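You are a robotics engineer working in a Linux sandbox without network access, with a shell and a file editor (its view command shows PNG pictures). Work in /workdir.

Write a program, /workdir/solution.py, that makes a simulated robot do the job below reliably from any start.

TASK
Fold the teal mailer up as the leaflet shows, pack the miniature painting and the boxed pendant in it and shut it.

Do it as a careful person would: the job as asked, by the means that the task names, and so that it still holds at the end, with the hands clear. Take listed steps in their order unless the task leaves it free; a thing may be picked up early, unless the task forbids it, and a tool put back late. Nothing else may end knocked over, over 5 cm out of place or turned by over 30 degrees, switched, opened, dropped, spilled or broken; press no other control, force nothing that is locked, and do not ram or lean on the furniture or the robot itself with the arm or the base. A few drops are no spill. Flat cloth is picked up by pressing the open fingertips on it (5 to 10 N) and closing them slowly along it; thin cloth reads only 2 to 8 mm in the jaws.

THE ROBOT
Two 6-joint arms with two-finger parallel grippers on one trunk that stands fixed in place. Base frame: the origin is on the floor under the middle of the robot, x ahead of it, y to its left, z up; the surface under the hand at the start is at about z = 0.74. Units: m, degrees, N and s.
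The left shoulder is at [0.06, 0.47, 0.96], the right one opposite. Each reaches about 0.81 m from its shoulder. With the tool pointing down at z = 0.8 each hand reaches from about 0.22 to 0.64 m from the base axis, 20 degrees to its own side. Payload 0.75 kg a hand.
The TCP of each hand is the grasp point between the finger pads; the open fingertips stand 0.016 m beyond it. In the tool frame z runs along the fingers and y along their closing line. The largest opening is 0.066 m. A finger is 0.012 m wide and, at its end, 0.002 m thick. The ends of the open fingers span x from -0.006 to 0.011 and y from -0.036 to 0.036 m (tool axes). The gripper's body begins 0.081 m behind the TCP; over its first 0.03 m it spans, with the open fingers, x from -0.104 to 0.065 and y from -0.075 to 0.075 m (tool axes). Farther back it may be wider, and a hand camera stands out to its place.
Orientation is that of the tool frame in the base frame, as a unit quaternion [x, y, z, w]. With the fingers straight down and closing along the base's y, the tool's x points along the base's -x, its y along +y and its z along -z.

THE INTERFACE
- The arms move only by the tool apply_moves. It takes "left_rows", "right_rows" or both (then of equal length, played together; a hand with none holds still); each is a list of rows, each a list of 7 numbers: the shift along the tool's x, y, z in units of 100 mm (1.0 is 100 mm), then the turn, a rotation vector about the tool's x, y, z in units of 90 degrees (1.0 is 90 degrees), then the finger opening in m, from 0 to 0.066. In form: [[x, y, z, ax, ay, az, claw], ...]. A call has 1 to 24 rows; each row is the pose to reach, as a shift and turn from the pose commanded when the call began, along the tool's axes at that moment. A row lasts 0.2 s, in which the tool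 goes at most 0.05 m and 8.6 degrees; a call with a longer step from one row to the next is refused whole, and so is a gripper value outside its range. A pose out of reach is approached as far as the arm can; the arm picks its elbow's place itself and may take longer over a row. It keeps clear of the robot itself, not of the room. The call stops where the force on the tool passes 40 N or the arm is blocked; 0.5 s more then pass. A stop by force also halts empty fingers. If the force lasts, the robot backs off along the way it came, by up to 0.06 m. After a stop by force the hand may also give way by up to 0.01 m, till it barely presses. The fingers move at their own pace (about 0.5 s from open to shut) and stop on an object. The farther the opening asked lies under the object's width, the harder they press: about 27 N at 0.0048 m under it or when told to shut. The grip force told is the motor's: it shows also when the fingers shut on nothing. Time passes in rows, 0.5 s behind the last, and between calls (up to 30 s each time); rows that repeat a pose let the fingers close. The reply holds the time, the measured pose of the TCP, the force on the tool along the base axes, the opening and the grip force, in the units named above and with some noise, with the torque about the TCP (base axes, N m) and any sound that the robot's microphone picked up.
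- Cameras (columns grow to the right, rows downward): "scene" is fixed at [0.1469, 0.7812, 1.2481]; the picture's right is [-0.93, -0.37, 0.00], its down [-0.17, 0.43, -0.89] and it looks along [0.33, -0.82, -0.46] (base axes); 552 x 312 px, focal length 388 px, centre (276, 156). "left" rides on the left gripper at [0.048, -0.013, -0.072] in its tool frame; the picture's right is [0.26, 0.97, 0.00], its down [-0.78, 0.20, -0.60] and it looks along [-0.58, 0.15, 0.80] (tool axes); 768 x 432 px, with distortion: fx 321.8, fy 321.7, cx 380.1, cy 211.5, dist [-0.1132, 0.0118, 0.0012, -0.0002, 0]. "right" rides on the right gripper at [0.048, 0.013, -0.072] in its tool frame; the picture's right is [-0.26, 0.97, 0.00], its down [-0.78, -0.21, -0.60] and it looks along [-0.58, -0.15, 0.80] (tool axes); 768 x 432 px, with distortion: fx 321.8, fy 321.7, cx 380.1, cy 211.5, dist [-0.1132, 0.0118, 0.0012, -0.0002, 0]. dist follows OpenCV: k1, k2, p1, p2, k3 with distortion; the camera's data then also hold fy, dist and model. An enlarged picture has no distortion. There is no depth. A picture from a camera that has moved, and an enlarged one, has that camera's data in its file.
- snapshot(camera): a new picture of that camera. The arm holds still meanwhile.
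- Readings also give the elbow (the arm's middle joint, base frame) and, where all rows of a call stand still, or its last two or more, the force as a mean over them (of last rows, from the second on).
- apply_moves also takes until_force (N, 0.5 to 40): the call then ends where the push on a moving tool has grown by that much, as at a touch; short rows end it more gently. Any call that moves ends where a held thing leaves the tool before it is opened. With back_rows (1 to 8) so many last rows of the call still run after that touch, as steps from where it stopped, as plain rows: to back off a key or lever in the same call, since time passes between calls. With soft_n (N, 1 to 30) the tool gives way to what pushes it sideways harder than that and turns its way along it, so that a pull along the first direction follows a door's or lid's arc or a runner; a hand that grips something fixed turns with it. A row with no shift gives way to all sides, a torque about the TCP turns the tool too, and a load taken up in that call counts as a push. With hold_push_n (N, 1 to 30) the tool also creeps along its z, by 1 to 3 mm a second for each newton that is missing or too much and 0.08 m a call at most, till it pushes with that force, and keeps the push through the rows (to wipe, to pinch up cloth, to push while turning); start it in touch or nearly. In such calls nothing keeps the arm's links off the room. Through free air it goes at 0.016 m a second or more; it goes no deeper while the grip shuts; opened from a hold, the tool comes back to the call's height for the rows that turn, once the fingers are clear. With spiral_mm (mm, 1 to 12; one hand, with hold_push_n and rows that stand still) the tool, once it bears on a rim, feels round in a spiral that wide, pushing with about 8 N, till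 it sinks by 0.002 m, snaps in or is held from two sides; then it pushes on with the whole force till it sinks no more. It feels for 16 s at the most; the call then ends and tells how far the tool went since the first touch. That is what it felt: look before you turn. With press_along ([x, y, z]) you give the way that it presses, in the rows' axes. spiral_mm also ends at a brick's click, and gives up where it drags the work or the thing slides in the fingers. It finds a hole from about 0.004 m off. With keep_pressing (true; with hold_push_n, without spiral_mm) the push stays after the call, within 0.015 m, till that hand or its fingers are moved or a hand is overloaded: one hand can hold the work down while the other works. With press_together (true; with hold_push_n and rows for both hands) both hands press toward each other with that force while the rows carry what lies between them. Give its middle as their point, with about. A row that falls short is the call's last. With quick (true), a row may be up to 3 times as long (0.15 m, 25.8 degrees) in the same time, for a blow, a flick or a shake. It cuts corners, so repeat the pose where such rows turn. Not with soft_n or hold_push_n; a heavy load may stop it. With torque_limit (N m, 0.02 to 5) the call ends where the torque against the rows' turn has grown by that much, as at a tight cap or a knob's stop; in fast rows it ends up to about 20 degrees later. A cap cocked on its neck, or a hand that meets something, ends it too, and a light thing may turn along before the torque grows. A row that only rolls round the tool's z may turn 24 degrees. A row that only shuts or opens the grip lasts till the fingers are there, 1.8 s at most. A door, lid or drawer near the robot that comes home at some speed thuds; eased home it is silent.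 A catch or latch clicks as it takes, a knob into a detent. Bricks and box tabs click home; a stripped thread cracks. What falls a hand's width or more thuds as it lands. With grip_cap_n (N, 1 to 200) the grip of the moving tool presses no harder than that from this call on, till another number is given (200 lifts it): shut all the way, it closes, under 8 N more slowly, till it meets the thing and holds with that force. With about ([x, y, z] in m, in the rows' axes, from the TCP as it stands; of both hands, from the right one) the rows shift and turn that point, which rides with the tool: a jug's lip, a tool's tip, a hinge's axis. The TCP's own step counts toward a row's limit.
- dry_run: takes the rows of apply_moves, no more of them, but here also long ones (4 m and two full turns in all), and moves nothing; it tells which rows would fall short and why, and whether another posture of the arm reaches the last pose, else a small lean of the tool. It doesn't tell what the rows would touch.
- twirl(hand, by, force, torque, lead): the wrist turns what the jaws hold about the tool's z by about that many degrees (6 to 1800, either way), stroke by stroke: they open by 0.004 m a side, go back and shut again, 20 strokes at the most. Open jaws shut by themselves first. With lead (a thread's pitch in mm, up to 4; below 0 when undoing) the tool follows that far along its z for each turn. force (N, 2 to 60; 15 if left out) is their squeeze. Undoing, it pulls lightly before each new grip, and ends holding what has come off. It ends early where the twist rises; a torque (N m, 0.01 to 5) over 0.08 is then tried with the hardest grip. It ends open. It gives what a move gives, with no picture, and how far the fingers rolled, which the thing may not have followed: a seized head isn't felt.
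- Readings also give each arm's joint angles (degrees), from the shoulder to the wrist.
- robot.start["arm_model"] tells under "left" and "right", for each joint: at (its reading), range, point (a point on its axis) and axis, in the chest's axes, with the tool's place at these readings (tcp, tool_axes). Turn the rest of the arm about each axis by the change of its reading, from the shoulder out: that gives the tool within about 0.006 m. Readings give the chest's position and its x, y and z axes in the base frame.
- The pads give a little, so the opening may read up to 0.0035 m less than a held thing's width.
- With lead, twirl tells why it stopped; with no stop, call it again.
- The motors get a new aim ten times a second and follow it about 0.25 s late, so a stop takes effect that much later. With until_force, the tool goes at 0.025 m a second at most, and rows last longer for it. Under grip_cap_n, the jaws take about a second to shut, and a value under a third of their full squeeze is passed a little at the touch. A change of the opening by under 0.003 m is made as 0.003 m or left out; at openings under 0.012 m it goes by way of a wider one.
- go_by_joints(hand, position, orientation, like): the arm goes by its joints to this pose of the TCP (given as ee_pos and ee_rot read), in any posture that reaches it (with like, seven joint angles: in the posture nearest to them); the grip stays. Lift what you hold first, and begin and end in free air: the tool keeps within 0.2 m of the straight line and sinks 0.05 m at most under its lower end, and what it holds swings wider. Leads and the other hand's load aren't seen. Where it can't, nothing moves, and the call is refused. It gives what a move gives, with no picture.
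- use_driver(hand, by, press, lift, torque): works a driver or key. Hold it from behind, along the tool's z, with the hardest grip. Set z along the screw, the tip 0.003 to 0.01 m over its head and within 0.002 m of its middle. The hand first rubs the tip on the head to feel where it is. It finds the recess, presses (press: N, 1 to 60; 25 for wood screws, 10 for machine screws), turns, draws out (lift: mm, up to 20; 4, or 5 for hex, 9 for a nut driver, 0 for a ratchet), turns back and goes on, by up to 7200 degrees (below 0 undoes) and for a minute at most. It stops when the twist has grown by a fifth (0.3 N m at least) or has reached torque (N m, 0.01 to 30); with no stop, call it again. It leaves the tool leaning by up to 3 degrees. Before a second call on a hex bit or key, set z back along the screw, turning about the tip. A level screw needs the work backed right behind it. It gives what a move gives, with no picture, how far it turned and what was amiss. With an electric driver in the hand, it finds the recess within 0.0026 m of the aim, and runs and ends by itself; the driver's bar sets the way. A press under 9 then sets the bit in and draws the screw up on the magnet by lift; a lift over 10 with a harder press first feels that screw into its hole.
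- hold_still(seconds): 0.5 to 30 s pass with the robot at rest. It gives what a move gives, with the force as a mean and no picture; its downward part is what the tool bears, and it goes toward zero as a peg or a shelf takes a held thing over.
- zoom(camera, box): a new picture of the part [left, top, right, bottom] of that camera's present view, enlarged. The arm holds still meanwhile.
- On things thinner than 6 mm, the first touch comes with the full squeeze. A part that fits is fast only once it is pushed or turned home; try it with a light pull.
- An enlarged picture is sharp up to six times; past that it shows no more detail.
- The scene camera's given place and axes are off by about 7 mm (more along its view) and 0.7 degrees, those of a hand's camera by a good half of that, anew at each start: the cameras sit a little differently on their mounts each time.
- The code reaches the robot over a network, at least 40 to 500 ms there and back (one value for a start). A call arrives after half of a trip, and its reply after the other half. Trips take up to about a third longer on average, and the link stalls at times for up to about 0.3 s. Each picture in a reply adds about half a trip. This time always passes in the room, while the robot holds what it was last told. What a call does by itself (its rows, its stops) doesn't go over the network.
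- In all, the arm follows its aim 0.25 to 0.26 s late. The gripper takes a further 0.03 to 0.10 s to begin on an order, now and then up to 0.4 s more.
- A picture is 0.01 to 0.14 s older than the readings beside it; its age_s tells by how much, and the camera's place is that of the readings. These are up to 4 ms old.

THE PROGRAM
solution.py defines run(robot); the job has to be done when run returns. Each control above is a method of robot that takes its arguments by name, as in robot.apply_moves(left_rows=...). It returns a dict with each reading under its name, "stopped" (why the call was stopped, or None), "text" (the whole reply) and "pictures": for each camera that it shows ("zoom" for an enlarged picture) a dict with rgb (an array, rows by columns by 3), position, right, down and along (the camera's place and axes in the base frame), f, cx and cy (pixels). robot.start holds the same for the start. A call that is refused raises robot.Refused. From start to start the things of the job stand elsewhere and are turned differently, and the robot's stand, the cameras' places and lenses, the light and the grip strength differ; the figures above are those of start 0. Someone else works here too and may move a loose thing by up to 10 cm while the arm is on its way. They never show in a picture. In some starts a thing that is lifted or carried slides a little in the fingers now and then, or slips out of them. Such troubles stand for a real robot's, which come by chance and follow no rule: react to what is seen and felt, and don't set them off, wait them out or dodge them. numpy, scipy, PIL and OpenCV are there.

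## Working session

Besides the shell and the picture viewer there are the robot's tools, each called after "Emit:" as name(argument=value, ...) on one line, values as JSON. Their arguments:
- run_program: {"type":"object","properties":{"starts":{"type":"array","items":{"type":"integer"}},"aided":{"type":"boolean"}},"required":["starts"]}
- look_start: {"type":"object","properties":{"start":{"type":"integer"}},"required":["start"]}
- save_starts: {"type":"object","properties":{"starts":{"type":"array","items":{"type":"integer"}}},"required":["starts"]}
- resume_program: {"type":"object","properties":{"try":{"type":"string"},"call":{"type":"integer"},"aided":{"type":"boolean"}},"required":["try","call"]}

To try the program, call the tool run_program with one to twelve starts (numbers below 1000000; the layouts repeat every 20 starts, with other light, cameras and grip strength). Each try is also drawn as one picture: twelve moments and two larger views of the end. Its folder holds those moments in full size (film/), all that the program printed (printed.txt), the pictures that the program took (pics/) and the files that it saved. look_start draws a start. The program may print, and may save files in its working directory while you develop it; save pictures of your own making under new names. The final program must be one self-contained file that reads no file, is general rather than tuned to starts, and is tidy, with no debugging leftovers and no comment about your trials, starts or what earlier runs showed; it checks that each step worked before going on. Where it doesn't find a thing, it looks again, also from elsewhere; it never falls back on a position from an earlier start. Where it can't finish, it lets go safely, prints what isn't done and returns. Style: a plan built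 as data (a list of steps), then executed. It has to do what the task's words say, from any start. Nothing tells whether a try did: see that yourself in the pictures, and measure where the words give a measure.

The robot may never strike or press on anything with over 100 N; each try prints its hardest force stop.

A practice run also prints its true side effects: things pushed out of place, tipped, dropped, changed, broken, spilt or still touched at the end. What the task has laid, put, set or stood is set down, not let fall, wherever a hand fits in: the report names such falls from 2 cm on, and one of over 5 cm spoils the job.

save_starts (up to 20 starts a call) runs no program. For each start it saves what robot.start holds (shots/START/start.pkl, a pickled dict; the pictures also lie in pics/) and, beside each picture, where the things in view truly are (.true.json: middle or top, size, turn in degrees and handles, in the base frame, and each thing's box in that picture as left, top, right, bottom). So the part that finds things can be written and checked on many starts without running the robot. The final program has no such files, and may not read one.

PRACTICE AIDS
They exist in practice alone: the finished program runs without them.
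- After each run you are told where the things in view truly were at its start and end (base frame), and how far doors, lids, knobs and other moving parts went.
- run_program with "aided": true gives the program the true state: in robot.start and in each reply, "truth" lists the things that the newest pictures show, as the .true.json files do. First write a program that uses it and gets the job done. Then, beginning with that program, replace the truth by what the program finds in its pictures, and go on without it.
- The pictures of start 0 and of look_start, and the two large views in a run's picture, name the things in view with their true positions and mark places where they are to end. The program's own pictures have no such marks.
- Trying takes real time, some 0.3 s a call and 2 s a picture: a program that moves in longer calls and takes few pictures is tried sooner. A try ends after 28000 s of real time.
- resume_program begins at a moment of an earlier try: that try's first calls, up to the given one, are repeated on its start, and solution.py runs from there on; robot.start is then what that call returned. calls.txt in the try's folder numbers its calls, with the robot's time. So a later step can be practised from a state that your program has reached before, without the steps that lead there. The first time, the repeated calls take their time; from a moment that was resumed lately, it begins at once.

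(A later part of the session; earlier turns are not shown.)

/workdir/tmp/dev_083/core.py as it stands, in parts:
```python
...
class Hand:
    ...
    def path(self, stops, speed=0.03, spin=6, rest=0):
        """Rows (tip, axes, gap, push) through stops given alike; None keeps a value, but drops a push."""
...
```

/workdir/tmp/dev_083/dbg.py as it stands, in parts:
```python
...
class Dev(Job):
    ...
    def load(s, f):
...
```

View /workdir/runs/083_start1029/film.png

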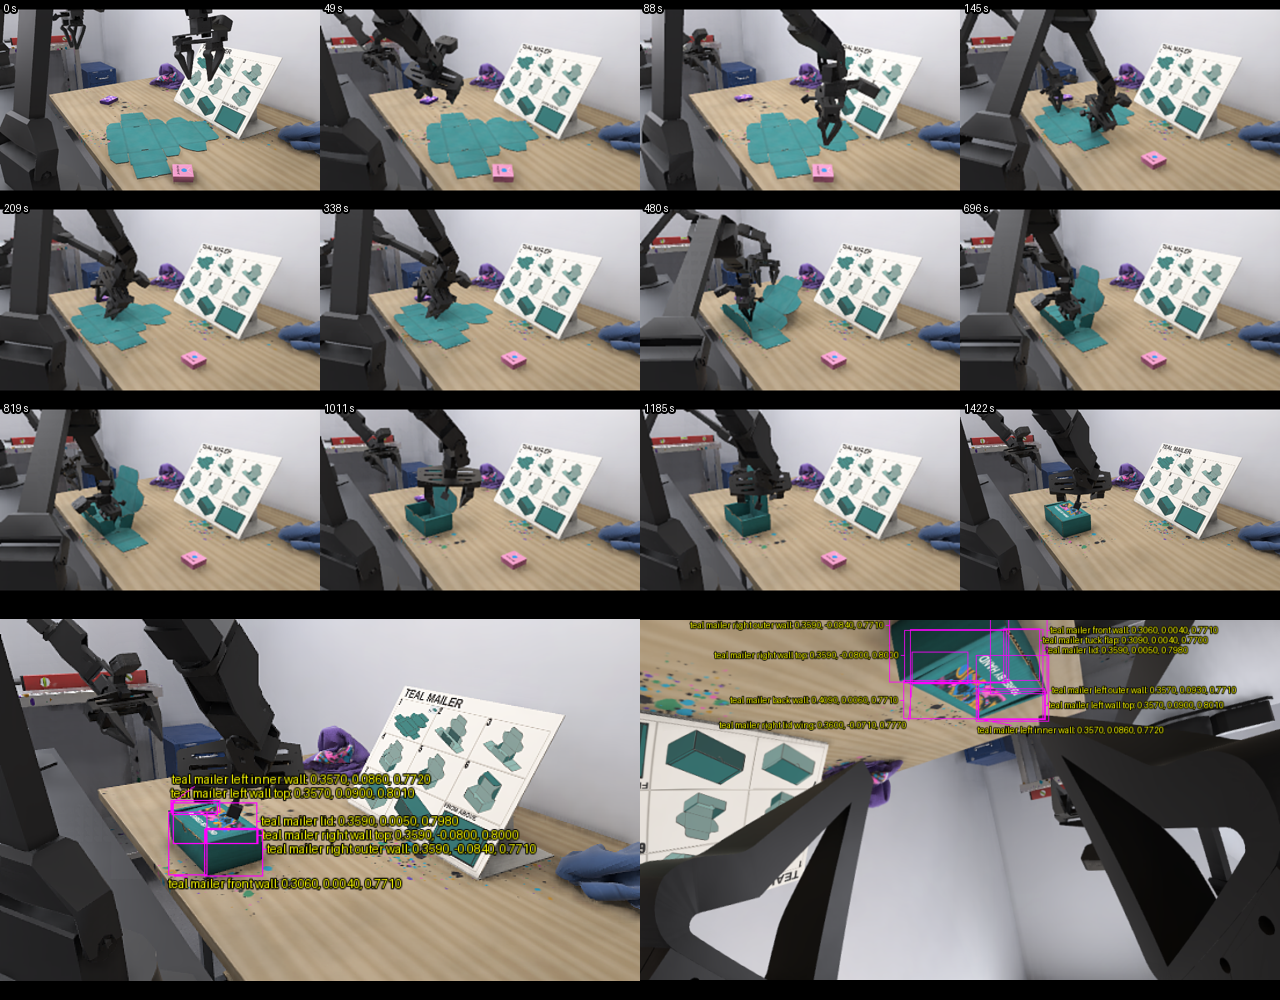

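```bash
cd /workdir; ls runs/083_start1029 runs/083_start1029/film; ls runs/083_start1029/pics | tail -50 | tr '\n' ' '; tail -5 runs/083_start1029/calls.txt | cut -c1-200; cat tmp/mont.py
```

```text
runs/083_start1029:
calls.txt
film
film.png
pics
printed.txt
solution.py

runs/083_start1029/film:
00_0s.png
01_49s.png
02_88s.png
03_145s.png
04_209s.png
05_338s.png
06_480s.png
07_696s.png
08_819s.png
09_1011s.png
10_1185s.png
11_1422s.png
757_right.json 757_right.png 765_left.json 765_left.png 769_zoom.json 769_zoom.png 770_left.json 770_left.png 771_right.json 771_right.png 772_zoom.json 772_zoom.png 775_right.json 775_right.png 776_zoom.json 776_zoom.png 778_right.json 778_right.png 779_zoom.json 779_zoom.png 785_zoom.json 785_zoom.png 786_left.json 786_left.png 795_right.json 795_right.png 798_zoom.json 798_zoom.png 799_left.json 799_left.png 800_right.json 800_right.png 804_zoom.json 804_zoom.png 805_right.json 805_right.png 809_zoom.json 809_zoom.png 810_right.json 810_right.png 826_zoom.json 826_zoom.png 827_right.json 827_right.png 856_zoom.json 856_zoom.png 857_left.json 857_left.png 858_right.json 858_right.png 793 1416.8 s apply_moves
794 1421.6 s apply_moves
795 1421.7 s zoom
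796 1421.8 s snapshot
797 1422.0 s snapshot
import sys, cv2, numpy as np
d, out, names = sys.argv[1], sys.argv[2], sys.argv[3:]
ims=[]
for n in names:
    im=cv2.imread(f'{d}/{n}.png'); h,w=im.shape[:2]; s=min(420/w,300/h); im=cv2.resize(im,(int(w*s),int(h*s)),interpolation=cv2.INTER_AREA)
    c=np.zeros((300,420,3),np.uint8); c[:im.shape[0],:im.shape[1]]=im; cv2.putText(c,n,(4,14),0,.5,(0,255,255),1); ims.append(c)
while len(ims)%4: ims.append(np.zeros_like(ims[0]))
cv2.imwrite(out,np.vstack([np.hstack(ims[i:i+4]) for i in range(0,len(ims),4)]))
```

```bash
cd /workdir; cat > tmp/t83.py <<'E'
import sys, glob, json, cv2, numpy as np, os
pre=sys.argv[1]
tiles=[];ends=[]
for d in sorted(glob.glob(f'runs/{pre}_start*')):
    best=None
    for j in sorted(glob.glob(d+'/pics/*_left.json')+glob.glob(d+'/pics/*_right.json'), key=lambda s:int(os.path.basename(s).split('_')[0])):
        m=json.load(open(j)); p=np.array(m['position']); a=np.array(m['along'])
        if abs(p[1])<0.12 and p[2]>0.9 and a[2]<-0.6 and p[0]<0.36: best=j
    im=cv2.imread(best[:-5]+'.png'); im=cv2.resize(im,(400,225),interpolation=cv2.INTER_AREA)
    cv2.putText(im,d[-4:]+' '+os.path.basename(best)[:-5],(4,14),0,.5,(0,255,255),1); tiles.append(im)
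    f=sorted(glob.glob(d+'/film/*.png'))[-1]; im=cv2.resize(cv2.imread(f),(400,225),interpolation=cv2.INTER_AREA)
    cv2.putText(im,d[-4:],(4,14),0,.5,(0,255,255),1); ends.append(im)
for name,t in (('peek',tiles),('ends',ends)):
    while len(t)%3: t.append(np.zeros_like(t[0]))
    cv2.imwrite(f'tmp/{name}_{pre}.png',np.vstack([np.hstack(t[i:i+3]) for i in range(0,len(t),3)]))
E
python3 tmp/t83.py 083
```

```text
(no output)
```

View /workdir/tmp/peek_083.png

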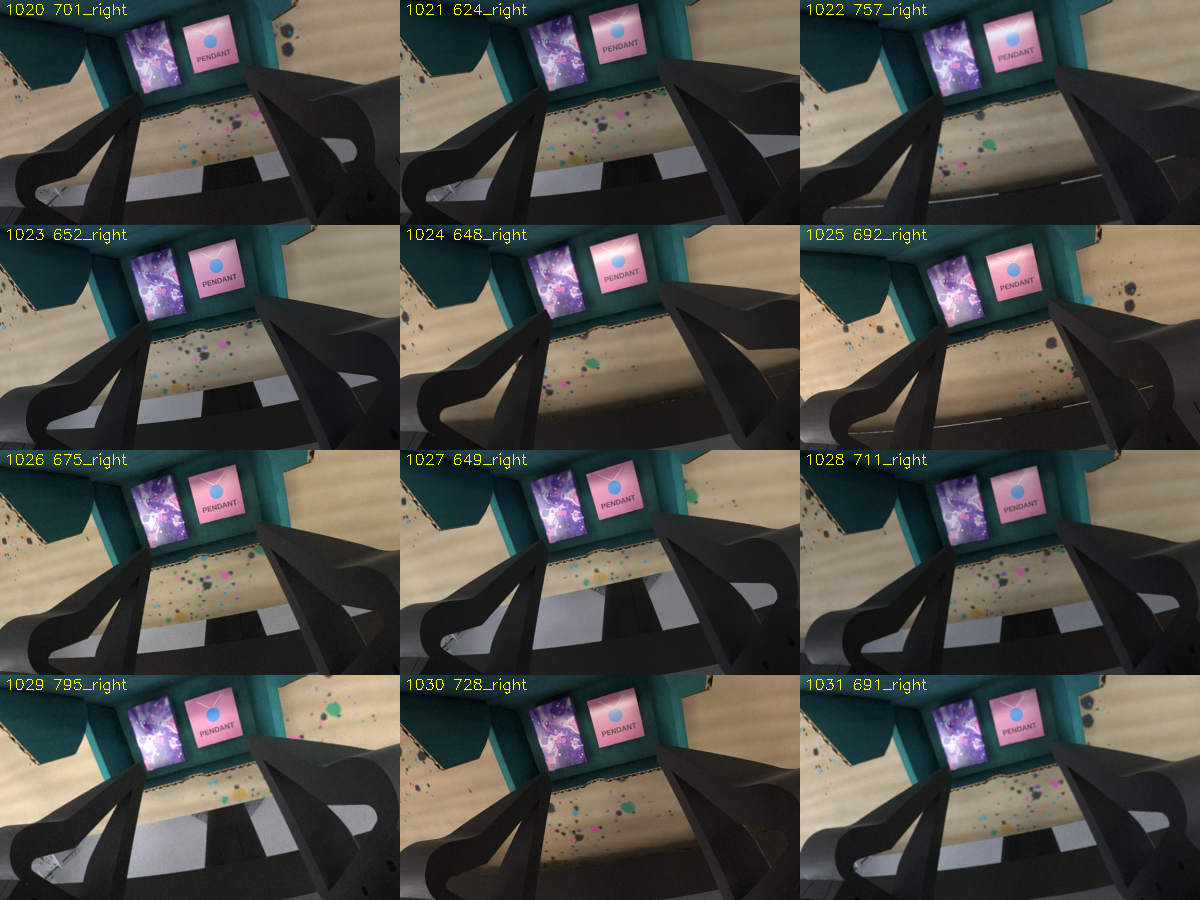

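View /workdir/tmp/ends_083.png

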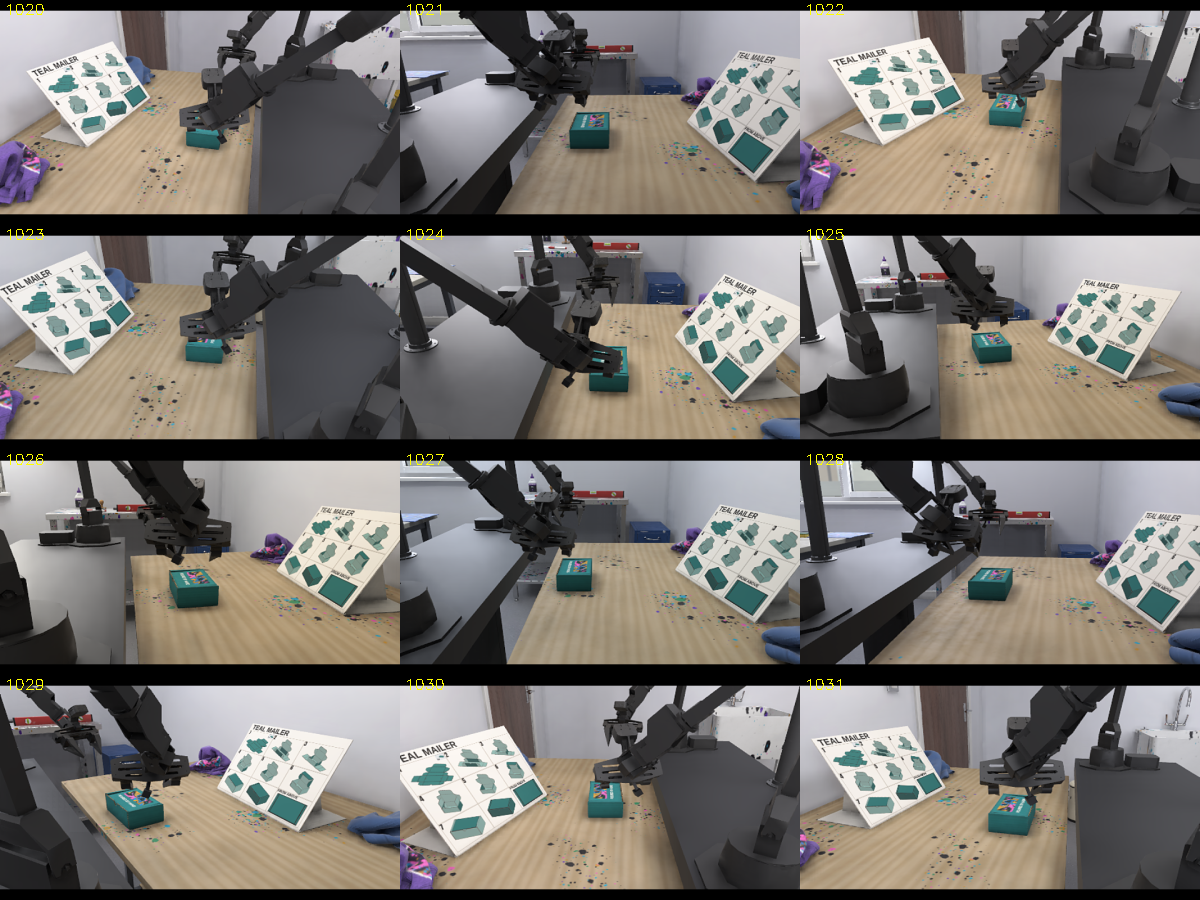

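```bash
cd /workdir; cmp solution.py tmp/final_083.py && echo same
```

```text
same
```

Emit:
run_program(starts=[1032,1033,1034,1035,1036,1037,1038,1039])

```text
start 1032: the program ran to its end; ended at 1254 s after 668 calls; force stops 0; side effects: none; picture: runs/084_start1032/film.png
truly, at the start (base frame, m): teal mailer middle [0.339, -0.051, 0.741], turned -74.0 degrees; miniature painting middle [0.37, 0.269, 0.748], turned -58.0 degrees; teal mailer inside top [0.343, -0.05, 0.743], turned -74.0 degrees; boxed pendant middle [0.374, -0.337, 0.749], turned -118.0 degrees; teal mailer right wall top middle [0.38, -0.196, 0.741], turned to -0.0 degrees (shut 90.0, open 0.0); teal mailer right inner wall middle [0.389, -0.227, 0.741], turned to -0.0 degrees (shut 90.0, open 0.0); teal mailer right outer wall middle [0.371, -0.164, 0.741], turned to -0.0 degrees (shut 90.0, open 0.0); teal mailer right front ear middle [0.292, -0.176, 0.741], turned to -0.0 degrees (shut 90.0, open 0.0); teal mailer right back ear middle [0.445, -0.132, 0.741], turned to 0.0 degrees (shut 90.0, open 0.0); teal mailer left inner wall middle [0.289, 0.125, 0.741], turned to -0.0 degrees (shut 90.0, open 0.0); teal mailer left wall top middle [0.298, 0.094, 0.741], turned to -0.0 degrees (shut 90.0, open 0.0); teal mailer left outer wall middle [0.307, 0.063, 0.741], turned to -0.0 degrees (shut 90.0, open 0.0); teal mailer left back ear middle [0.386, 0.074, 0.741], turned to 0.0 degrees (shut 90.0, open 0.0); teal mailer front wall middle [0.261, -0.073, 0.741], turned to 0.0 degrees (shut 90.0, open 0.0); teal mailer back wall middle [0.417, -0.029, 0.741], turned to -0.0 degrees (shut 90.0, open 0.0); teal mailer right lid wing middle [0.52, -0.102,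 0.741], turned to 0.0 degrees (shut 90.0, open 0.0)
truly, at the end (base frame, m): teal mailer middle [0.354, 0.003, 0.741], turned -90.0 degrees; teal mailer right wall top middle [0.355, -0.082, 0.8], turned to 92.2 degrees (shut 90.0, open 0.0); teal mailer left wall top middle [0.354, 0.089, 0.8], turned to 91.2 degrees (shut 90.0, open 0.0); teal mailer right outer wall middle [0.355, -0.085, 0.771], turned to 89.5 degrees (shut 90.0, open 0.0); teal mailer left outer wall middle [0.354, 0.092, 0.771], turned to 89.5 degrees (shut 90.0, open 0.0); teal mailer right inner wall middle [0.355, -0.078, 0.772], turned to 87.1 degrees (shut 90.0, open 0.0); teal mailer left inner wall middle [0.354, 0.085, 0.772], turned to 88.1 degrees (shut 90.0, open 0.0); teal mailer right lid wing middle [0.356, -0.072, 0.777], turned to 94.6 degrees (shut 90.0, open 0.0); teal mailer left lid wing middle [0.355, 0.079, 0.777], turned to 94.7 degrees (shut 90.0, open 0.0); teal mailer lid middle [0.355, 0.003, 0.798], turned to 91.5 degrees (shut 90.0, open 0.0); teal mailer front wall middle [0.303, 0.003, 0.771], turned to 89.3 degrees (shut 90.0, open 0.0); teal mailer tuck flap middle [0.306, 0.003, 0.77], turned to 88.1 degrees (shut 90.0, open 0.0); teal mailer back wall middle [0.405, 0.004, 0.771], turned to 91.2 degrees (shut 90.0, open 0.0)
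truly, parts that move: teal mailer right wall top turns from 90 (shut) to 0 (open) degrees: -0 at the start, -0 to 98.3 on the way, 92.2 at the end; teal mailer right inner wall turns from 90 (shut) to 0 (open) degrees: -0 at the start, -0.1 to 109.1 on the way, 87.1 at the end; teal mailer right outer wall turns from 90 (shut) to 0 (open) degrees: -0 at the start, -0.1 to 90.5 on the way, 89.5 at the end; teal mailer right front ear turns from 90 (shut) to 0 (open) degrees: -0 at the start, -20.6 to 157.3 on the way, 89.4 at the end; teal mailer right back ear turns from 90 (shut) to 0 (open) degrees: 0 at the start, -9.2 to 158.6 on the way, 89.5 at the end; teal mailer left inner wall turns from 90 (shut) to 0 (open) degrees: -0 at the start, -0 to 109.6 on the way, 88.1 at the end; teal mailer left wall top turns from 90 (shut) to 0 (open) degrees: -0 at the start, -0.2 to 94.7 on the way, 91.2 at the end; teal mailer left outer wall turns from 90 (shut) to 0 (open) degrees: -0 at the start, -0.1 to 91 on the way, 89.5 at the end
The mailer is folded, packed and shut.

start 1033: the program ran to its end; ended at 1166 s after 651 calls; force stops 0; side effects: none; picture: runs/084_start1033/film.png
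truly, at the start (base frame, m): teal mailer middle [0.329, -0.018, 0.741], turned -59.0 degrees; miniature painting middle [0.327, 0.28, 0.748], turned -91.0 degrees; teal mailer inside top [0.332, -0.015, 0.743], turned -59.0 degrees; boxed pendant middle [0.285, -0.382, 0.749], turned -101.0 degrees; teal mailer left back ear middle [0.341, 0.116, 0.741], turned to 0.0 degrees (shut 90.0, open 0.0); teal mailer left outer wall middle [0.268, 0.083, 0.741], turned to -0.0 degrees (shut 90.0, open 0.0); teal mailer right front ear middle [0.316, -0.151, 0.741], turned to -0.0 degrees (shut 90.0, open 0.0); teal mailer left wall top middle [0.251, 0.112, 0.741], turned to -0.0 degrees (shut 90.0, open 0.0); teal mailer back wall middle [0.398, 0.024, 0.741], turned to -0.0 degrees (shut 90.0, open 0.0); teal mailer left lid wing middle [0.415, 0.15, 0.741], turned to 0.0 degrees (shut 90.0, open 0.0); teal mailer right outer wall middle [0.39, -0.119, 0.741], turned to -0.0 degrees (shut 90.0, open 0.0); teal mailer right wall top middle [0.407, -0.147, 0.741], turned to -0.0 degrees (shut 90.0, open 0.0); teal mailer left inner wall middle [0.234, 0.139, 0.741], turned to -0.0 degrees (shut 90.0, open 0.0); teal mailer right inner wall middle [0.423, -0.174, 0.741], turned to -0.0 degrees (shut 90.0, open 0.0); teal mailer front wall middle [0.26, -0.059, 0.741], turned to 0.0 degrees (shut 90.0, open 0.0); teal mailer lid middle [0.466, 0.065, 0.741], turned to -0.0 degrees (shut 90.0, open 0.0)
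truly, at the end (base frame, m): teal mailer middle [0.353, 0.002, 0.741], turned -92.0 degrees; teal mailer right wall top middle [0.349, -0.083, 0.801], turned to 90.4 degrees (shut 90.0, open 0.0); teal mailer left wall top middle [0.357, 0.087, 0.801], turned to 89.4 degrees (shut 90.0, open 0.0); teal mailer right outer wall middle [0.349, -0.086, 0.771], turned to 89.5 degrees (shut 90.0, open 0.0); teal mailer left outer wall middle [0.357, 0.09, 0.771], turned to 89.5 degrees (shut 90.0, open 0.0); teal mailer right inner wall middle [0.349, -0.079, 0.772], turned to 88.9 degrees (shut 90.0, open 0.0); teal mailer right lid wing middle [0.351, -0.073, 0.777], turned to 94.5 degrees (shut 90.0, open 0.0); teal mailer left inner wall middle [0.356, 0.083, 0.772], turned to 89.9 degrees (shut 90.0, open 0.0); teal mailer left lid wing middle [0.357, 0.077, 0.777], turned to 94.7 degrees (shut 90.0, open 0.0); teal mailer lid middle [0.353, 0.002, 0.798], turned to 91.5 degrees (shut 90.0, open 0.0); teal mailer front wall middle [0.301, 0.004, 0.771], turned to 89.3 degrees (shut 90.0, open 0.0); teal mailer tuck flap middle [0.304, 0.004, 0.77], turned to 88.1 degrees (shut 90.0, open 0.0); teal mailer back wall middle [0.404, 0.0, 0.771], turned to 91.2 degrees (shut 90.0, open 0.0)
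truly, parts that move: teal mailer left back ear turns from 90 (shut) to 0 (open) degrees: 0 at the start, -1.3 to 160 on the way, 89.5 at the end; teal mailer left outer wall turns from 90 (shut) to 0 (open) degrees: -0 at the start, -0.1 to 91.6 on the way, 89.5 at the end; teal mailer right front ear turns from 90 (shut) to 0 (open) degrees: -0 at the start, -19.9 to 157.7 on the way, 89.4 at the end; teal mailer left wall top turns from 90 (shut) to 0 (open) degrees: -0 at the start, -0 to 93.3 on the way, 89.4 at the end; teal mailer back wall turns from 90 (shut) to 0 (open) degrees: -0 at the start, -0 to 91.3 on the way, 91.2 at the end; teal mailer left lid wing turns from 90 (shut) to 0 (open) degrees: 0 at the start, 0 to 172 on the way, 94.7 at the end; teal mailer right outer wall turns from 90 (shut) to 0 (open) degrees: -0 at the start, -0.1 to 90.5 on the way, 89.5 at the end; teal mailer right wall top turns from 90 (shut) to 0 (open) degrees: -0 at the start, -0 to 98.8 on the way, 90.4 at the end
The mailer is folded, packed and shut.

start 1034: the program ran to its end; ended at 1199 s after 686 calls; force stops 0; side effects: none; picture: runs/084_start1034/film.png
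truly, at the start (base frame, m): teal mailer middle [0.388, 0.093, 0.741], turned -28.0 degrees; miniature painting middle [0.324, 0.375, 0.748], turned -91.0 degrees; teal mailer inside top [0.39, 0.097, 0.743], turned -28.0 degrees; boxed pendant middle [0.356, -0.238, 0.749], turned -117.0 degrees; teal mailer left lid wing middle [0.377, 0.281, 0.741], turned to 0.0 degrees (shut 90.0, open 0.0); teal mailer left back ear middle [0.331, 0.214, 0.741], turned to 0.0 degrees (shut 90.0, open 0.0); teal mailer lid middle [0.464, 0.234, 0.741], turned to -0.0 degrees (shut 90.0, open 0.0); teal mailer tuck flap middle [0.499, 0.301, 0.741], turned to -0.0 degrees (shut 90.0, open 0.0); teal mailer back wall middle [0.426, 0.165, 0.741], turned to -0.0 degrees (shut 90.0, open 0.0); teal mailer left outer wall middle [0.284, 0.149, 0.741], turned to -0.0 degrees (shut 90.0, open 0.0); teal mailer left wall top middle [0.255, 0.164, 0.741], turned to -0.0 degrees (shut 90.0, open 0.0); teal mailer left inner wall middle [0.227, 0.179, 0.741], turned to -0.0 degrees (shut 90.0, open 0.0); teal mailer front wall middle [0.35, 0.022, 0.741], turned to 0.0 degrees (shut 90.0, open 0.0); teal mailer right lid wing middle [0.55, 0.188, 0.741], turned to 0.0 degrees (shut 90.0, open 0.0); teal mailer left front ear middle [0.256, 0.074, 0.741], turned to -0.0 degrees (shut 90.0, open 0.0); teal mailer right back ear middle [0.52, 0.112, 0.741], turned to 0.0 degrees (shut 90.0, open 0.0)
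truly, at the end (base frame, m): teal mailer middle [0.353, -0.001, 0.741], turned -92.0 degrees; teal mailer right wall top middle [0.351, -0.087, 0.8], turned to 90.6 degrees (shut 90.0, open 0.0); teal mailer left wall top middle [0.356, 0.084, 0.801], turned to 89.1 degrees (shut 90.0, open 0.0); teal mailer right outer wall middle [0.351, -0.09, 0.771], turned to 89.5 degrees (shut 90.0, open 0.0); teal mailer left outer wall middle [0.356, 0.087, 0.771], turned to 89.5 degrees (shut 90.0, open 0.0); teal mailer right inner wall middle [0.351, -0.083, 0.772], turned to 88.7 degrees (shut 90.0, open 0.0); teal mailer right lid wing middle [0.352, -0.077, 0.777], turned to 94.0 degrees (shut 90.0, open 0.0); teal mailer left inner wall middle [0.356, 0.08, 0.772], turned to 90.2 degrees (shut 90.0, open 0.0); teal mailer left lid wing middle [0.357, 0.074, 0.777], turned to 94.3 degrees (shut 90.0, open 0.0); teal mailer lid middle [0.354, -0.002, 0.798], turned to 91.5 degrees (shut 90.0, open 0.0); teal mailer front wall middle [0.301, 0.0, 0.771], turned to 89.3 degrees (shut 90.0, open 0.0); teal mailer tuck flap middle [0.304, 0.0, 0.77], turned to 88.1 degrees (shut 90.0, open 0.0); teal mailer back wall middle [0.404, -0.003, 0.771], turned to 91.2 degrees (shut 90.0, open 0.0)
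truly, parts that move: teal mailer left lid wing turns from 90 (shut) to 0 (open) degrees: 0 at the start, 0 to 172 on the way, 94.3 at the end; teal mailer left back ear turns from 90 (shut) to 0 (open) degrees: 0 at the start, -1.8 to 155.3 on the way, 89.5 at the end; teal mailer lid turns from 90 (shut) to 0 (open) degrees: -0 at the start, -0.9 to 91.5 on the way, 91.5 at the end; teal mailer tuck flap turns from 90 (shut) to 0 (open) degrees: -0 at the start, -0 to 121.8 on the way, 88.1 at the end; teal mailer back wall turns from 90 (shut) to 0 (open) degrees: -0 at the start, -0 to 91.3 on the way, 91.2 at the end; teal mailer left outer wall turns from 90 (shut) to 0 (open) degrees: -0 at the start, -0.1 to 91.9 on the way, 89.5 at the end; teal mailer left wall top turns from 90 (shut) to 0 (open) degrees: -0 at the start, -0 to 92.8 on the way, 89.1 at the end; teal mailer left inner wall turns from 90 (shut) to 0 (open) degrees: -0 at the start, -0.3 to 110 on the way, 90.2 at the end
The mailer is folded, packed and shut.

start 1035: the program ran to its end; ended at 1346 s after 705 calls; force stops 0; side effects: none; picture: runs/084_start1035/film.png
truly, at the start (base frame, m): teal mailer middle [0.371, 0.002, 0.741], turned -114.0 degrees; miniature painting middle [0.406, 0.273, 0.748], turned -76.0 degrees; teal mailer inside top [0.374, 0.0, 0.743], turned -114.0 degrees; boxed pendant middle [0.386, -0.361, 0.749], turned -99.0 degrees; teal mailer left front ear middle [0.343, 0.132, 0.741], turned to -0.0 degrees (shut 90.0, open 0.0); teal mailer left outer wall middle [0.419, 0.109, 0.741], turned to -0.0 degrees (shut 90.0, open 0.0); teal mailer front wall middle [0.297, 0.035, 0.741], turned to 0.0 degrees (shut 90.0, open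 0.0); teal mailer left wall top middle [0.433, 0.139, 0.741], turned to -0.0 degrees (shut 90.0, open 0.0); teal mailer left inner wall middle [0.446, 0.168, 0.741], turned to -0.0 degrees (shut 90.0, open 0.0); teal mailer right front ear middle [0.254, -0.063, 0.741], turned to -0.0 degrees (shut 90.0, open 0.0); teal mailer right wall top middle [0.309, -0.136, 0.741], turned to -0.0 degrees (shut 90.0, open 0.0); teal mailer right outer wall middle [0.322, -0.106, 0.741], turned to -0.0 degrees (shut 90.0, open 0.0); teal mailer right inner wall middle [0.295, -0.165, 0.741], turned to -0.0 degrees (shut 90.0, open 0.0); teal mailer left back ear middle [0.488, 0.067, 0.741], turned to 0.0 degrees (shut 90.0, open 0.0); teal mailer back wall middle [0.445, -0.032, 0.741], turned to -0.0 degrees (shut 90.0, open 0.0); teal mailer right back ear middle [0.399, -0.129, 0.741], turned to 0.0 degrees (shut 90.0, open 0.0)
truly, at the end (base frame, m): teal mailer left wall top middle [0.359, 0.085, 0.801], turned to 89.8 degrees (shut 90.0, open 0.0); teal mailer right wall top middle [0.351, -0.085, 0.8], turned to 90.8 degrees (shut 90.0, open 0.0); teal mailer left outer wall middle [0.359, 0.089, 0.771], turned to 89.5 degrees (shut 90.0, open 0.0); teal mailer right outer wall middle [0.35, -0.088, 0.771], turned to 89.5 degrees (shut 90.0, open 0.0); teal mailer left inner wall middle [0.359, 0.082, 0.772], turned to 89.5 degrees (shut 90.0, open 0.0); teal mailer left lid wing middle [0.359, 0.075, 0.777], turned to 94.6 degrees (shut 90.0, open 0.0); teal mailer right inner wall middle [0.351, -0.081, 0.772], turned to 88.5 degrees (shut 90.0, open 0.0); teal mailer right lid wing middle [0.352, -0.075, 0.777], turned to 94.4 degrees (shut 90.0, open 0.0); teal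 mailer lid middle [0.355, 0.0, 0.798], turned to 91.5 degrees (shut 90.0, open 0.0); teal mailer front wall middle [0.303, 0.003, 0.771], turned to 89.3 degrees (shut 90.0, open 0.0); teal mailer tuck flap middle [0.306, 0.003, 0.77], turned to 88.1 degrees (shut 90.0, open 0.0); teal mailer back wall middle [0.405, -0.002, 0.771], turned to 91.2 degrees (shut 90.0, open 0.0)
truly, parts that move: teal mailer left front ear turns from 90 (shut) to 0 (open) degrees: -0 at the start, -20.4 to 158.8 on the way, 89.4 at the end; teal mailer left outer wall turns from 90 (shut) to 0 (open) degrees: -0 at the start, -0.1 to 91.2 on the way, 89.5 at the end; teal mailer front wall turns from 90 (shut) to 0 (open) degrees: 0 at the start, 0 to 143.7 on the way, 89.3 at the end; teal mailer left wall top turns from 90 (shut) to 0 (open) degrees: -0 at the start, -0.1 to 92.8 on the way, 89.8 at the end; teal mailer left inner wall turns from 90 (shut) to 0 (open) degrees: -0 at the start, -0.2 to 109.7 on the way, 89.5 at the end; teal mailer right front ear turns from 90 (shut) to 0 (open) degrees: -0 at the start, -20.4 to 156.9 on the way, 89.4 at the end; teal mailer right wall top turns from 90 (shut) to 0 (open) degrees: -0 at the start, -0 to 98.9 on the way, 90.8 at the end; teal mailer right outer wall turns from 90 (shut) to 0 (open) degrees: -0 at the start, -0.1 to 90.5 on the way, 89.5 at the end
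The mailer is folded, packed and shut.

start 1036: the program ran to its end; ended at 1461 s after 705 calls; force stops 0; side effects: none; picture: runs/084_start1036/film.png
truly, at the start (base frame, m): teal mailer middle [0.339, -0.044, 0.741], turned -128.0 degrees; miniature painting middle [0.355, 0.323, 0.748], turned -122.0 degrees; teal mailer inside top [0.342, -0.046, 0.743], turned -128.0 degrees; boxed pendant middle [0.34, -0.306, 0.749], turned -120.0 degrees; teal mailer left front ear middle [0.343, 0.09, 0.741], turned to -0.0 degrees (shut 90.0, open 0.0); teal mailer right lid wing middle [0.405, -0.22, 0.741], turned to 0.0 degrees (shut 90.0, open 0.0); teal mailer left outer wall middle [0.412, 0.049, 0.741], turned to -0.0 degrees (shut 90.0, open 0.0); teal mailer left wall top middle [0.432, 0.075, 0.741], turned to -0.0 degrees (shut 90.0, open 0.0); teal mailer left inner wall middle [0.452, 0.1, 0.741], turned to -0.0 degrees (shut 90.0, open 0.0); teal mailer front wall middle [0.276, 0.006, 0.741], turned to 0.0 degrees (shut 90.0, open 0.0); teal mailer lid middle [0.466, -0.143, 0.741], turned to -0.0 degrees (shut 90.0, open 0.0); teal mailer tuck flap middle [0.525, -0.189, 0.741], turned to -0.0 degrees (shut 90.0, open 0.0); teal mailer right back ear middle [0.336, -0.178, 0.741], turned to 0.0 degrees (shut 90.0, open 0.0); teal mailer back wall middle [0.403, -0.094, 0.741], turned to -0.0 degrees (shut 90.0, open 0.0); teal mailer left back ear middle [0.468, -0.008, 0.741], turned to 0.0 degrees (shut 90.0, open 0.0); teal mailer right outer wall middle [0.267, -0.137, 0.741], turned to -0.0 degrees (shut 90.0, open 0.0)
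truly, at the end (base frame, m): teal mailer middle [0.357, -0.002, 0.741], turned -90.0 degrees; teal mailer left wall top middle [0.357, 0.083, 0.801], turned to 90.4 degrees (shut 90.0, open 0.0); teal mailer right wall top middle [0.356, -0.087, 0.801], turned to 90.4 degrees (shut 90.0, open 0.0); teal mailer left outer wall middle [0.357, 0.087, 0.771], turned to 89.5 degrees (shut 90.0, open 0.0); teal mailer right outer wall middle [0.356, -0.091, 0.771], turned to 89.5 degrees (shut 90.0, open 0.0); teal mailer left inner wall middle [0.357, 0.079, 0.772], turned to 88.9 degrees (shut 90.0, open 0.0); teal mailer left lid wing middle [0.358, 0.073, 0.777], turned to 94.9 degrees (shut 90.0, open 0.0); teal mailer right inner wall middle [0.356, -0.083, 0.772], turned to 88.9 degrees (shut 90.0, open 0.0); teal mailer right lid wing middle [0.357, -0.077, 0.777], turned to 94.9 degrees (shut 90.0, open 0.0); teal mailer lid middle [0.357, -0.002, 0.798], turned to 91.5 degrees (shut 90.0, open 0.0); teal mailer front wall middle [0.305, -0.002, 0.771], turned to 89.3 degrees (shut 90.0, open 0.0); teal mailer tuck flap middle [0.308, -0.002, 0.77], turned to 88.1 degrees (shut 90.0, open 0.0); teal mailer back wall middle [0.407, -0.002, 0.771], turned to 91.2 degrees (shut 90.0, open 0.0)
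truly, parts that move: teal mailer left front ear turns from 90 (shut) to 0 (open) degrees: -0 at the start, -18.1 to 159.3 on the way, 89.4 at the end; teal mailer right lid wing turns from 90 (shut) to 0 (open) degrees: 0 at the start, 0 to 172 on the way, 94.9 at the end; teal mailer left outer wall turns from 90 (shut) to 0 (open) degrees: -0 at the start, -0 to 91.7 on the way, 89.5 at the end; teal mailer left wall top turns from 90 (shut) to 0 (open) degrees: -0 at the start, -0 to 92.5 on the way, 90.4 at the end; teal mailer left inner wall turns from 90 (shut) to 0 (open) degrees: -0 at the start, -0 to 109.2 on the way, 88.9 at the end; teal mailer front wall turns from 90 (shut) to 0 (open) degrees: 0 at the start, 0 to 142.9 on the way, 89.3 at the end; teal mailer lid turns from 90 (shut) to 0 (open) degrees: -0 at the start, -2.4 to 91.5 on the way, 91.5 at the end; teal mailer tuck flap turns from 90 (shut) to 0 (open) degrees: -0 at the start, -0 to 122.9 on the way, 88.1 at the end
move the miniature painting out of the way: the miniature painting has been moved
The mailer is folded, packed and shut.

start 1037: the program ran to its end; ended at 1348 s after 733 calls; force stops 0; side effects: none; picture: runs/084_start1037/film.png
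truly, at the start (base frame, m): teal mailer middle [0.462, 0.16, 0.741], turned -57.0 degrees; miniature painting middle [0.513, 0.411, 0.748], turned -79.0 degrees; teal mailer inside top [0.465, 0.162, 0.743], turned -57.0 degrees; boxed pendant middle [0.481, -0.19, 0.749], turned -57.0 degrees; teal mailer left front ear middle [0.336, 0.206, 0.741], turned to -0.0 degrees (shut 90.0, open 0.0); teal mailer left wall top middle [0.379, 0.286, 0.741], turned to -0.0 degrees (shut 90.0, open 0.0); teal mailer left outer wall middle [0.397, 0.259, 0.741], turned to -0.0 degrees (shut 90.0, open 0.0); teal mailer front wall middle [0.394, 0.116, 0.741], turned to 0.0 degrees (shut 90.0, open 0.0); teal mailer left inner wall middle [0.361, 0.313, 0.741], turned to -0.0 degrees (shut 90.0, open 0.0); teal mailer right front ear middle [0.454, 0.027, 0.741], turned to -0.0 degrees (shut 90.0, open 0.0); teal mailer left back ear middle [0.469, 0.294, 0.741], turned to 0.0 degrees (shut 90.0, open 0.0); teal mailer right outer wall middle [0.526, 0.062, 0.741], turned to -0.0 degrees (shut 90.0, open 0.0); teal mailer back wall middle [0.529, 0.205, 0.741], turned to -0.0 degrees (shut 90.0, open 0.0); teal mailer right wall top middle [0.545, 0.034, 0.741], turned to -0.0 degrees (shut 90.0, open 0.0); teal mailer left lid wing middle [0.541, 0.331, 0.741], turned to 0.0 degrees (shut 90.0, open 0.0); teal mailer right inner wall middle [0.562, 0.008, 0.741], turned to -0.0 degrees (shut 90.0, open 0.0)
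truly, at the end (base frame, m): teal mailer right wall top middle [0.356, -0.088, 0.8], turned to 90.8 degrees (shut 90.0, open 0.0); teal mailer left wall top middle [0.365, 0.082, 0.801], turned to 89.4 degrees (shut 90.0, open 0.0); teal mailer right outer wall middle [0.356, -0.091, 0.771], turned to 89.5 degrees (shut 90.0, open 0.0); teal mailer right inner wall middle [0.356, -0.084, 0.772], turned to 88.5 degrees (shut 90.0, open 0.0); teal mailer right lid wing middle [0.358, -0.078, 0.777], turned to 95.0 degrees (shut 90.0, open 0.0); teal mailer left outer wall middle [0.365, 0.086, 0.771], turned to 89.5 degrees (shut 90.0, open 0.0); teal mailer left inner wall middle [0.365, 0.079, 0.772], turned to 89.9 degrees (shut 90.0, open 0.0); teal mailer left lid wing middle [0.366, 0.072, 0.777], turned to 94.3 degrees (shut 90.0, open 0.0); teal mailer lid middle [0.361, -0.003, 0.798], turned to 91.5 degrees (shut 90.0, open 0.0); teal mailer front wall middle [0.309, 0.0, 0.771], turned to 89.3 degrees (shut 90.0, open 0.0); teal mailer tuck flap middle [0.312, 0.0, 0.77], turned to 88.1 degrees (shut 90.0, open 0.0); teal mailer back wall middle [0.411, -0.005, 0.771], turned to 91.2 degrees (shut 90.0, open 0.0)
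truly, parts that move: teal mailer left front ear turns from 90 (shut) to 0 (open) degrees: -0 at the start, -17 to 159.1 on the way, 89.4 at the end; teal mailer left wall top turns from 90 (shut) to 0 (open) degrees: -0 at the start, -0 to 93.3 on the way, 89.4 at the end; teal mailer left outer wall turns from 90 (shut) to 0 (open) degrees: -0 at the start, -0.1 to 91.9 on the way, 89.5 at the end; teal mailer front wall turns from 90 (shut) to 0 (open) degrees: 0 at the start, -0.1 to 142.5 on the way, 89.3 at the end; teal mailer left inner wall turns from 90 (shut) to 0 (open) degrees: -0 at the start, -0 to 111.3 on the way, 89.9 at the end; teal mailer right front ear turns from 90 (shut) to 0 (open) degrees: -0 at the start, -17 to 157.7 on the way, 89.4 at the end; teal mailer left back ear turns from 90 (shut) to 0 (open) degrees: 0 at the start, -1.3 to 157.4 on the way, 89.5 at the end; teal mailer right outer wall turns from 90 (shut) to 0 (open) degrees: -0 at the start, -0.1 to 90.5 on the way, 89.5 at the end
The mailer is folded, packed and shut.

start 1038: the program ran to its end; ended at 1266 s after 712 calls; force stops 0; side effects: none; picture: runs/084_start1038/film.png
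truly, at the start (base frame, m): teal mailer middle [0.396, -0.176, 0.741], turned -100.0 degrees; miniature painting middle [0.389, 0.217, 0.748], turned -91.0 degrees; teal mailer inside top [0.4, -0.177, 0.743], turned -100.0 degrees; boxed pendant middle [0.338, -0.437, 0.749], turned -67.0 degrees; teal mailer left inner wall middle [0.428, 0.004, 0.741], turned to -0.0 degrees (shut 90.0, open 0.0); teal mailer left wall top middle [0.423, -0.028, 0.741], turned to -0.0 degrees (shut 90.0, open 0.0); teal mailer left front ear middle [0.337, -0.057, 0.741], turned to -0.0 degrees (shut 90.0, open 0.0); teal mailer left outer wall middle [0.417, -0.06, 0.741], turned to -0.0 degrees (shut 90.0, open 0.0); teal mailer right outer wall middle [0.375, -0.293, 0.741], turned to -0.0 degrees (shut 90.0, open 0.0); teal mailer right front ear middle [0.299, -0.268, 0.741], turned to -0.0 degrees (shut 90.0, open 0.0); teal mailer right wall top middle [0.369, -0.325, 0.741], turned to -0.0 degrees (shut 90.0, open 0.0); teal mailer right inner wall middle [0.364, -0.356, 0.741], turned to -0.0 degrees (shut 90.0, open 0.0); teal mailer right back ear middle [0.455, -0.296, 0.741], turned to 0.0 degrees (shut 90.0, open 0.0); teal mailer front wall middle [0.316, -0.162, 0.741], turned to 0.0 degrees (shut 90.0, open 0.0); teal mailer left back ear middle [0.493, -0.085, 0.741], turned to 0.0 degrees (shut 90.0, open 0.0); teal mailer back wall middle [0.476, -0.191, 0.741], turned to -0.0 degrees (shut 90.0, open 0.0)
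truly, at the end (base frame, m): teal mailer middle [0.359, 0.002, 0.741], turned -91.0 degrees; teal mailer left wall top middle [0.361, 0.087, 0.801], turned to 90.0 degrees (shut 90.0, open 0.0); teal mailer right wall top middle [0.357, -0.084, 0.8], turned to 91.0 degrees (shut 90.0, open 0.0); teal mailer right outer wall middle [0.357, -0.087, 0.771], turned to 89.5 degrees (shut 90.0, open 0.0); teal mailer left outer wall middle [0.362, 0.09, 0.771], turned to 89.5 degrees (shut 90.0, open 0.0); teal mailer left inner wall middle [0.361, 0.083, 0.772], turned to 89.3 degrees (shut 90.0, open 0.0); teal mailer right inner wall middle [0.357, -0.08, 0.772], turned to 88.3 degrees (shut 90.0, open 0.0); teal mailer left lid wing middle [0.362, 0.077, 0.777], turned to 94.5 degrees (shut 90.0, open 0.0); teal mailer right lid wing middle [0.359, -0.074, 0.777], turned to 94.3 degrees (shut 90.0, open 0.0); teal mailer lid middle [0.36, 0.002, 0.798], turned to 91.5 degrees (shut 90.0, open 0.0); teal mailer front wall middle [0.307, 0.003, 0.771], turned to 89.3 degrees (shut 90.0, open 0.0); teal mailer tuck flap middle [0.31, 0.003, 0.77], turned to 88.1 degrees (shut 90.0, open 0.0); teal mailer back wall middle [0.41, 0.0, 0.771], turned to 91.2 degrees (shut 90.0, open 0.0)
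truly, parts that move: teal mailer left inner wall turns from 90 (shut) to 0 (open) degrees: -0 at the start, -0 to 110.4 on the way, 89.3 at the end; teal mailer left wall top turns from 90 (shut) to 0 (open) degrees: -0 at the start, -0 to 93.8 on the way, 90 at the end; teal mailer left front ear turns from 90 (shut) to 0 (open) degrees: -0 at the start, -22.1 to 157.6 on the way, 89.4 at the end; teal mailer left outer wall turns from 90 (shut) to 0 (open) degrees: -0 at the start, -0.1 to 91.1 on the way, 89.5 at the end; teal mailer right outer wall turns from 90 (shut) to 0 (open) degrees: -0 at the start, -0.1 to 90.5 on the way, 89.5 at the end; teal mailer right front ear turns from 90 (shut) to 0 (open) degrees: -0 at the start, -22.1 to 157 on the way, 89.4 at the end; teal mailer right wall top turns from 90 (shut) to 0 (open) degrees: -0 at the start, -0 to 98.3 on the way, 91 at the end; teal mailer right inner wall turns from 90 (shut) to 0 (open) degrees: -0 at the start, -0.1 to 109.2 on the way, 88.3 at the end
The mailer is folded, packed and shut.

start 1039: the program ran to its end; ended at 1292 s after 707 calls; force stops 0; side effects: none; picture: runs/084_start1039/film.png
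truly, at the start (base frame, m): teal mailer middle [0.341, -0.128, 0.741], turned -63.0 degrees; miniature painting middle [0.376, 0.237, 0.748], turned -84.0 degrees; teal mailer inside top [0.345, -0.126, 0.743], turned -63.0 degrees; boxed pendant middle [0.34, -0.381, 0.749], turned -93.0 degrees; teal mailer left back ear middle [0.364, 0.004, 0.741], turned to 0.0 degrees (shut 90.0, open 0.0); teal mailer left wall top middle [0.273, 0.007, 0.741], turned to -0.0 degrees (shut 90.0, open 0.0); teal mailer left outer wall middle [0.288, -0.022, 0.741], turned to -0.0 degrees (shut 90.0, open 0.0); teal mailer left inner wall middle [0.258, 0.036, 0.741], turned to -0.0 degrees (shut 90.0, open 0.0); teal mailer left lid wing middle [0.44, 0.033, 0.741], turned to 0.0 degrees (shut 90.0, open 0.0); teal mailer right inner wall middle [0.424, -0.291, 0.741], turned to -0.0 degrees (shut 90.0, open 0.0); teal mailer back wall middle [0.413, -0.091, 0.741], turned to -0.0 degrees (shut 90.0, open 0.0); teal mailer right wall top middle [0.409, -0.262, 0.741], turned to -0.0 degrees (shut 90.0, open 0.0); teal mailer left front ear middle [0.222, -0.068, 0.741], turned to -0.0 degrees (shut 90.0, open 0.0); teal mailer lid middle [0.484, -0.055, 0.741], turned to -0.0 degrees (shut 90.0, open 0.0); teal mailer right outer wall middle [0.394, -0.233, 0.741], turned to -0.0 degrees (shut 90.0, open 0.0); teal mailer right front ear middle [0.319, -0.259, 0.741], turned to -0.0 degrees (shut 90.0, open 0.0)
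truly, at the end (base frame, m): teal mailer middle [0.353, 0.001, 0.741], turned -88.0 degrees; teal mailer left wall top middle [0.349, 0.086, 0.801], turned to 90.3 degrees (shut 90.0, open 0.0); teal mailer right wall top middle [0.356, -0.084, 0.8], turned to 90.9 degrees (shut 90.0, open 0.0); teal mailer left outer wall middle [0.349, 0.09, 0.771], turned to 89.5 degrees (shut 90.0, open 0.0); teal mailer right outer wall middle [0.356, -0.087, 0.771], turned to 89.5 degrees (shut 90.0, open 0.0); teal mailer left inner wall middle [0.349, 0.083, 0.772], turned to 89.0 degrees (shut 90.0, open 0.0); teal mailer right inner wall middle [0.356, -0.08, 0.772], turned to 88.4 degrees (shut 90.0, open 0.0); teal mailer left lid wing middle [0.351, 0.077, 0.777], turned to 93.5 degrees (shut 90.0, open 0.0); teal mailer right lid wing middle [0.357, -0.074, 0.777], turned to 94.8 degrees (shut 90.0, open 0.0); teal mailer lid middle [0.353, 0.001, 0.798], turned to 91.5 degrees (shut 90.0, open 0.0); teal mailer front wall middle [0.301, -0.001, 0.771], turned to 89.3 degrees (shut 90.0, open 0.0); teal mailer tuck flap middle [0.304, -0.001, 0.77], turned to 88.1 degrees (shut 90.0, open 0.0); teal mailer back wall middle [0.404, 0.003, 0.771], turned to 91.2 degrees (shut 90.0, open 0.0)
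truly, parts that move: teal mailer left back ear turns from 90 (shut) to 0 (open) degrees: 0 at the start, -10 to 162 on the way, 89.5 at the end; teal mailer left wall top turns from 90 (shut) to 0 (open) degrees: -0 at the start, -0.2 to 92.4 on the way, 90.3 at the end; teal mailer left outer wall turns from 90 (shut) to 0 (open) degrees: -0 at the start, -0.1 to 91.8 on the way, 89.5 at the end; teal mailer left inner wall turns from 90 (shut) to 0 (open) degrees: -0 at the start, -0.1 to 109.1 on the way, 89 at the end; teal mailer left lid wing turns from 90 (shut) to 0 (open) degrees: 0 at the start, -0.2 to 172 on the way, 93.5 at the end; teal mailer right inner wall turns from 90 (shut) to 0 (open) degrees: -0 at the start, -0.1 to 108.8 on the way, 88.4 at the end; teal mailer back wall turns from 90 (shut) to 0 (open) degrees: -0 at the start, -0 to 91.4 on the way, 91.2 at the end; teal mailer right wall top turns from 90 (shut) to 0 (open) degrees: -0 at the start, -0 to 98.5 on the way, 90.9 at the end
The mailer is folded, packed and shut.
```

```bash
cd /workdir; python3 tmp/t83.py 084; python3 - <<'E'
import cv2, numpy as np
a=cv2.imread('tmp/peek_084.png'); b=cv2.imread('tmp/ends_084.png')
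cv2.imwrite('tmp/both_084.png', np.vstack([a,b]))
E
cat runs/083_*/printed.txt runs/084_*/printed.txt | sort | uniq -c; cmp solution.py tmp/final_083.py && echo same; grep -nE "open\(|pickle|import os|truth|start [0-9]|imwrite|np\.load|np\.save" solution.py; grep -n "print(" solution.py; ls start0/pics
```

```text
     20 The mailer is folded, packed and shut.
      1 crease the front wall: a pose was out of reach
      1 move the boxed pendant out of the way: the boxed pendant has been moved
      2 move the miniature painting out of the way: the miniature painting has been moved
      1 pack the boxed pendant: the boxed pendant has been moved
      1 pack the miniature painting: the miniature painting has been moved
same
1726:                print(f'{step.text}: {trouble}')
1784:                print(f'The hands could not be drawn clear: {trouble}')
1785:            print('Not done:', '; '.join(later.text for later in plan[number:] if later.needed))
1787:    print('The mailer is folded, packed and shut.')
000_left.json
000_left.png
000_right.json
000_right.png
000_scene.json
000_scene.png
```

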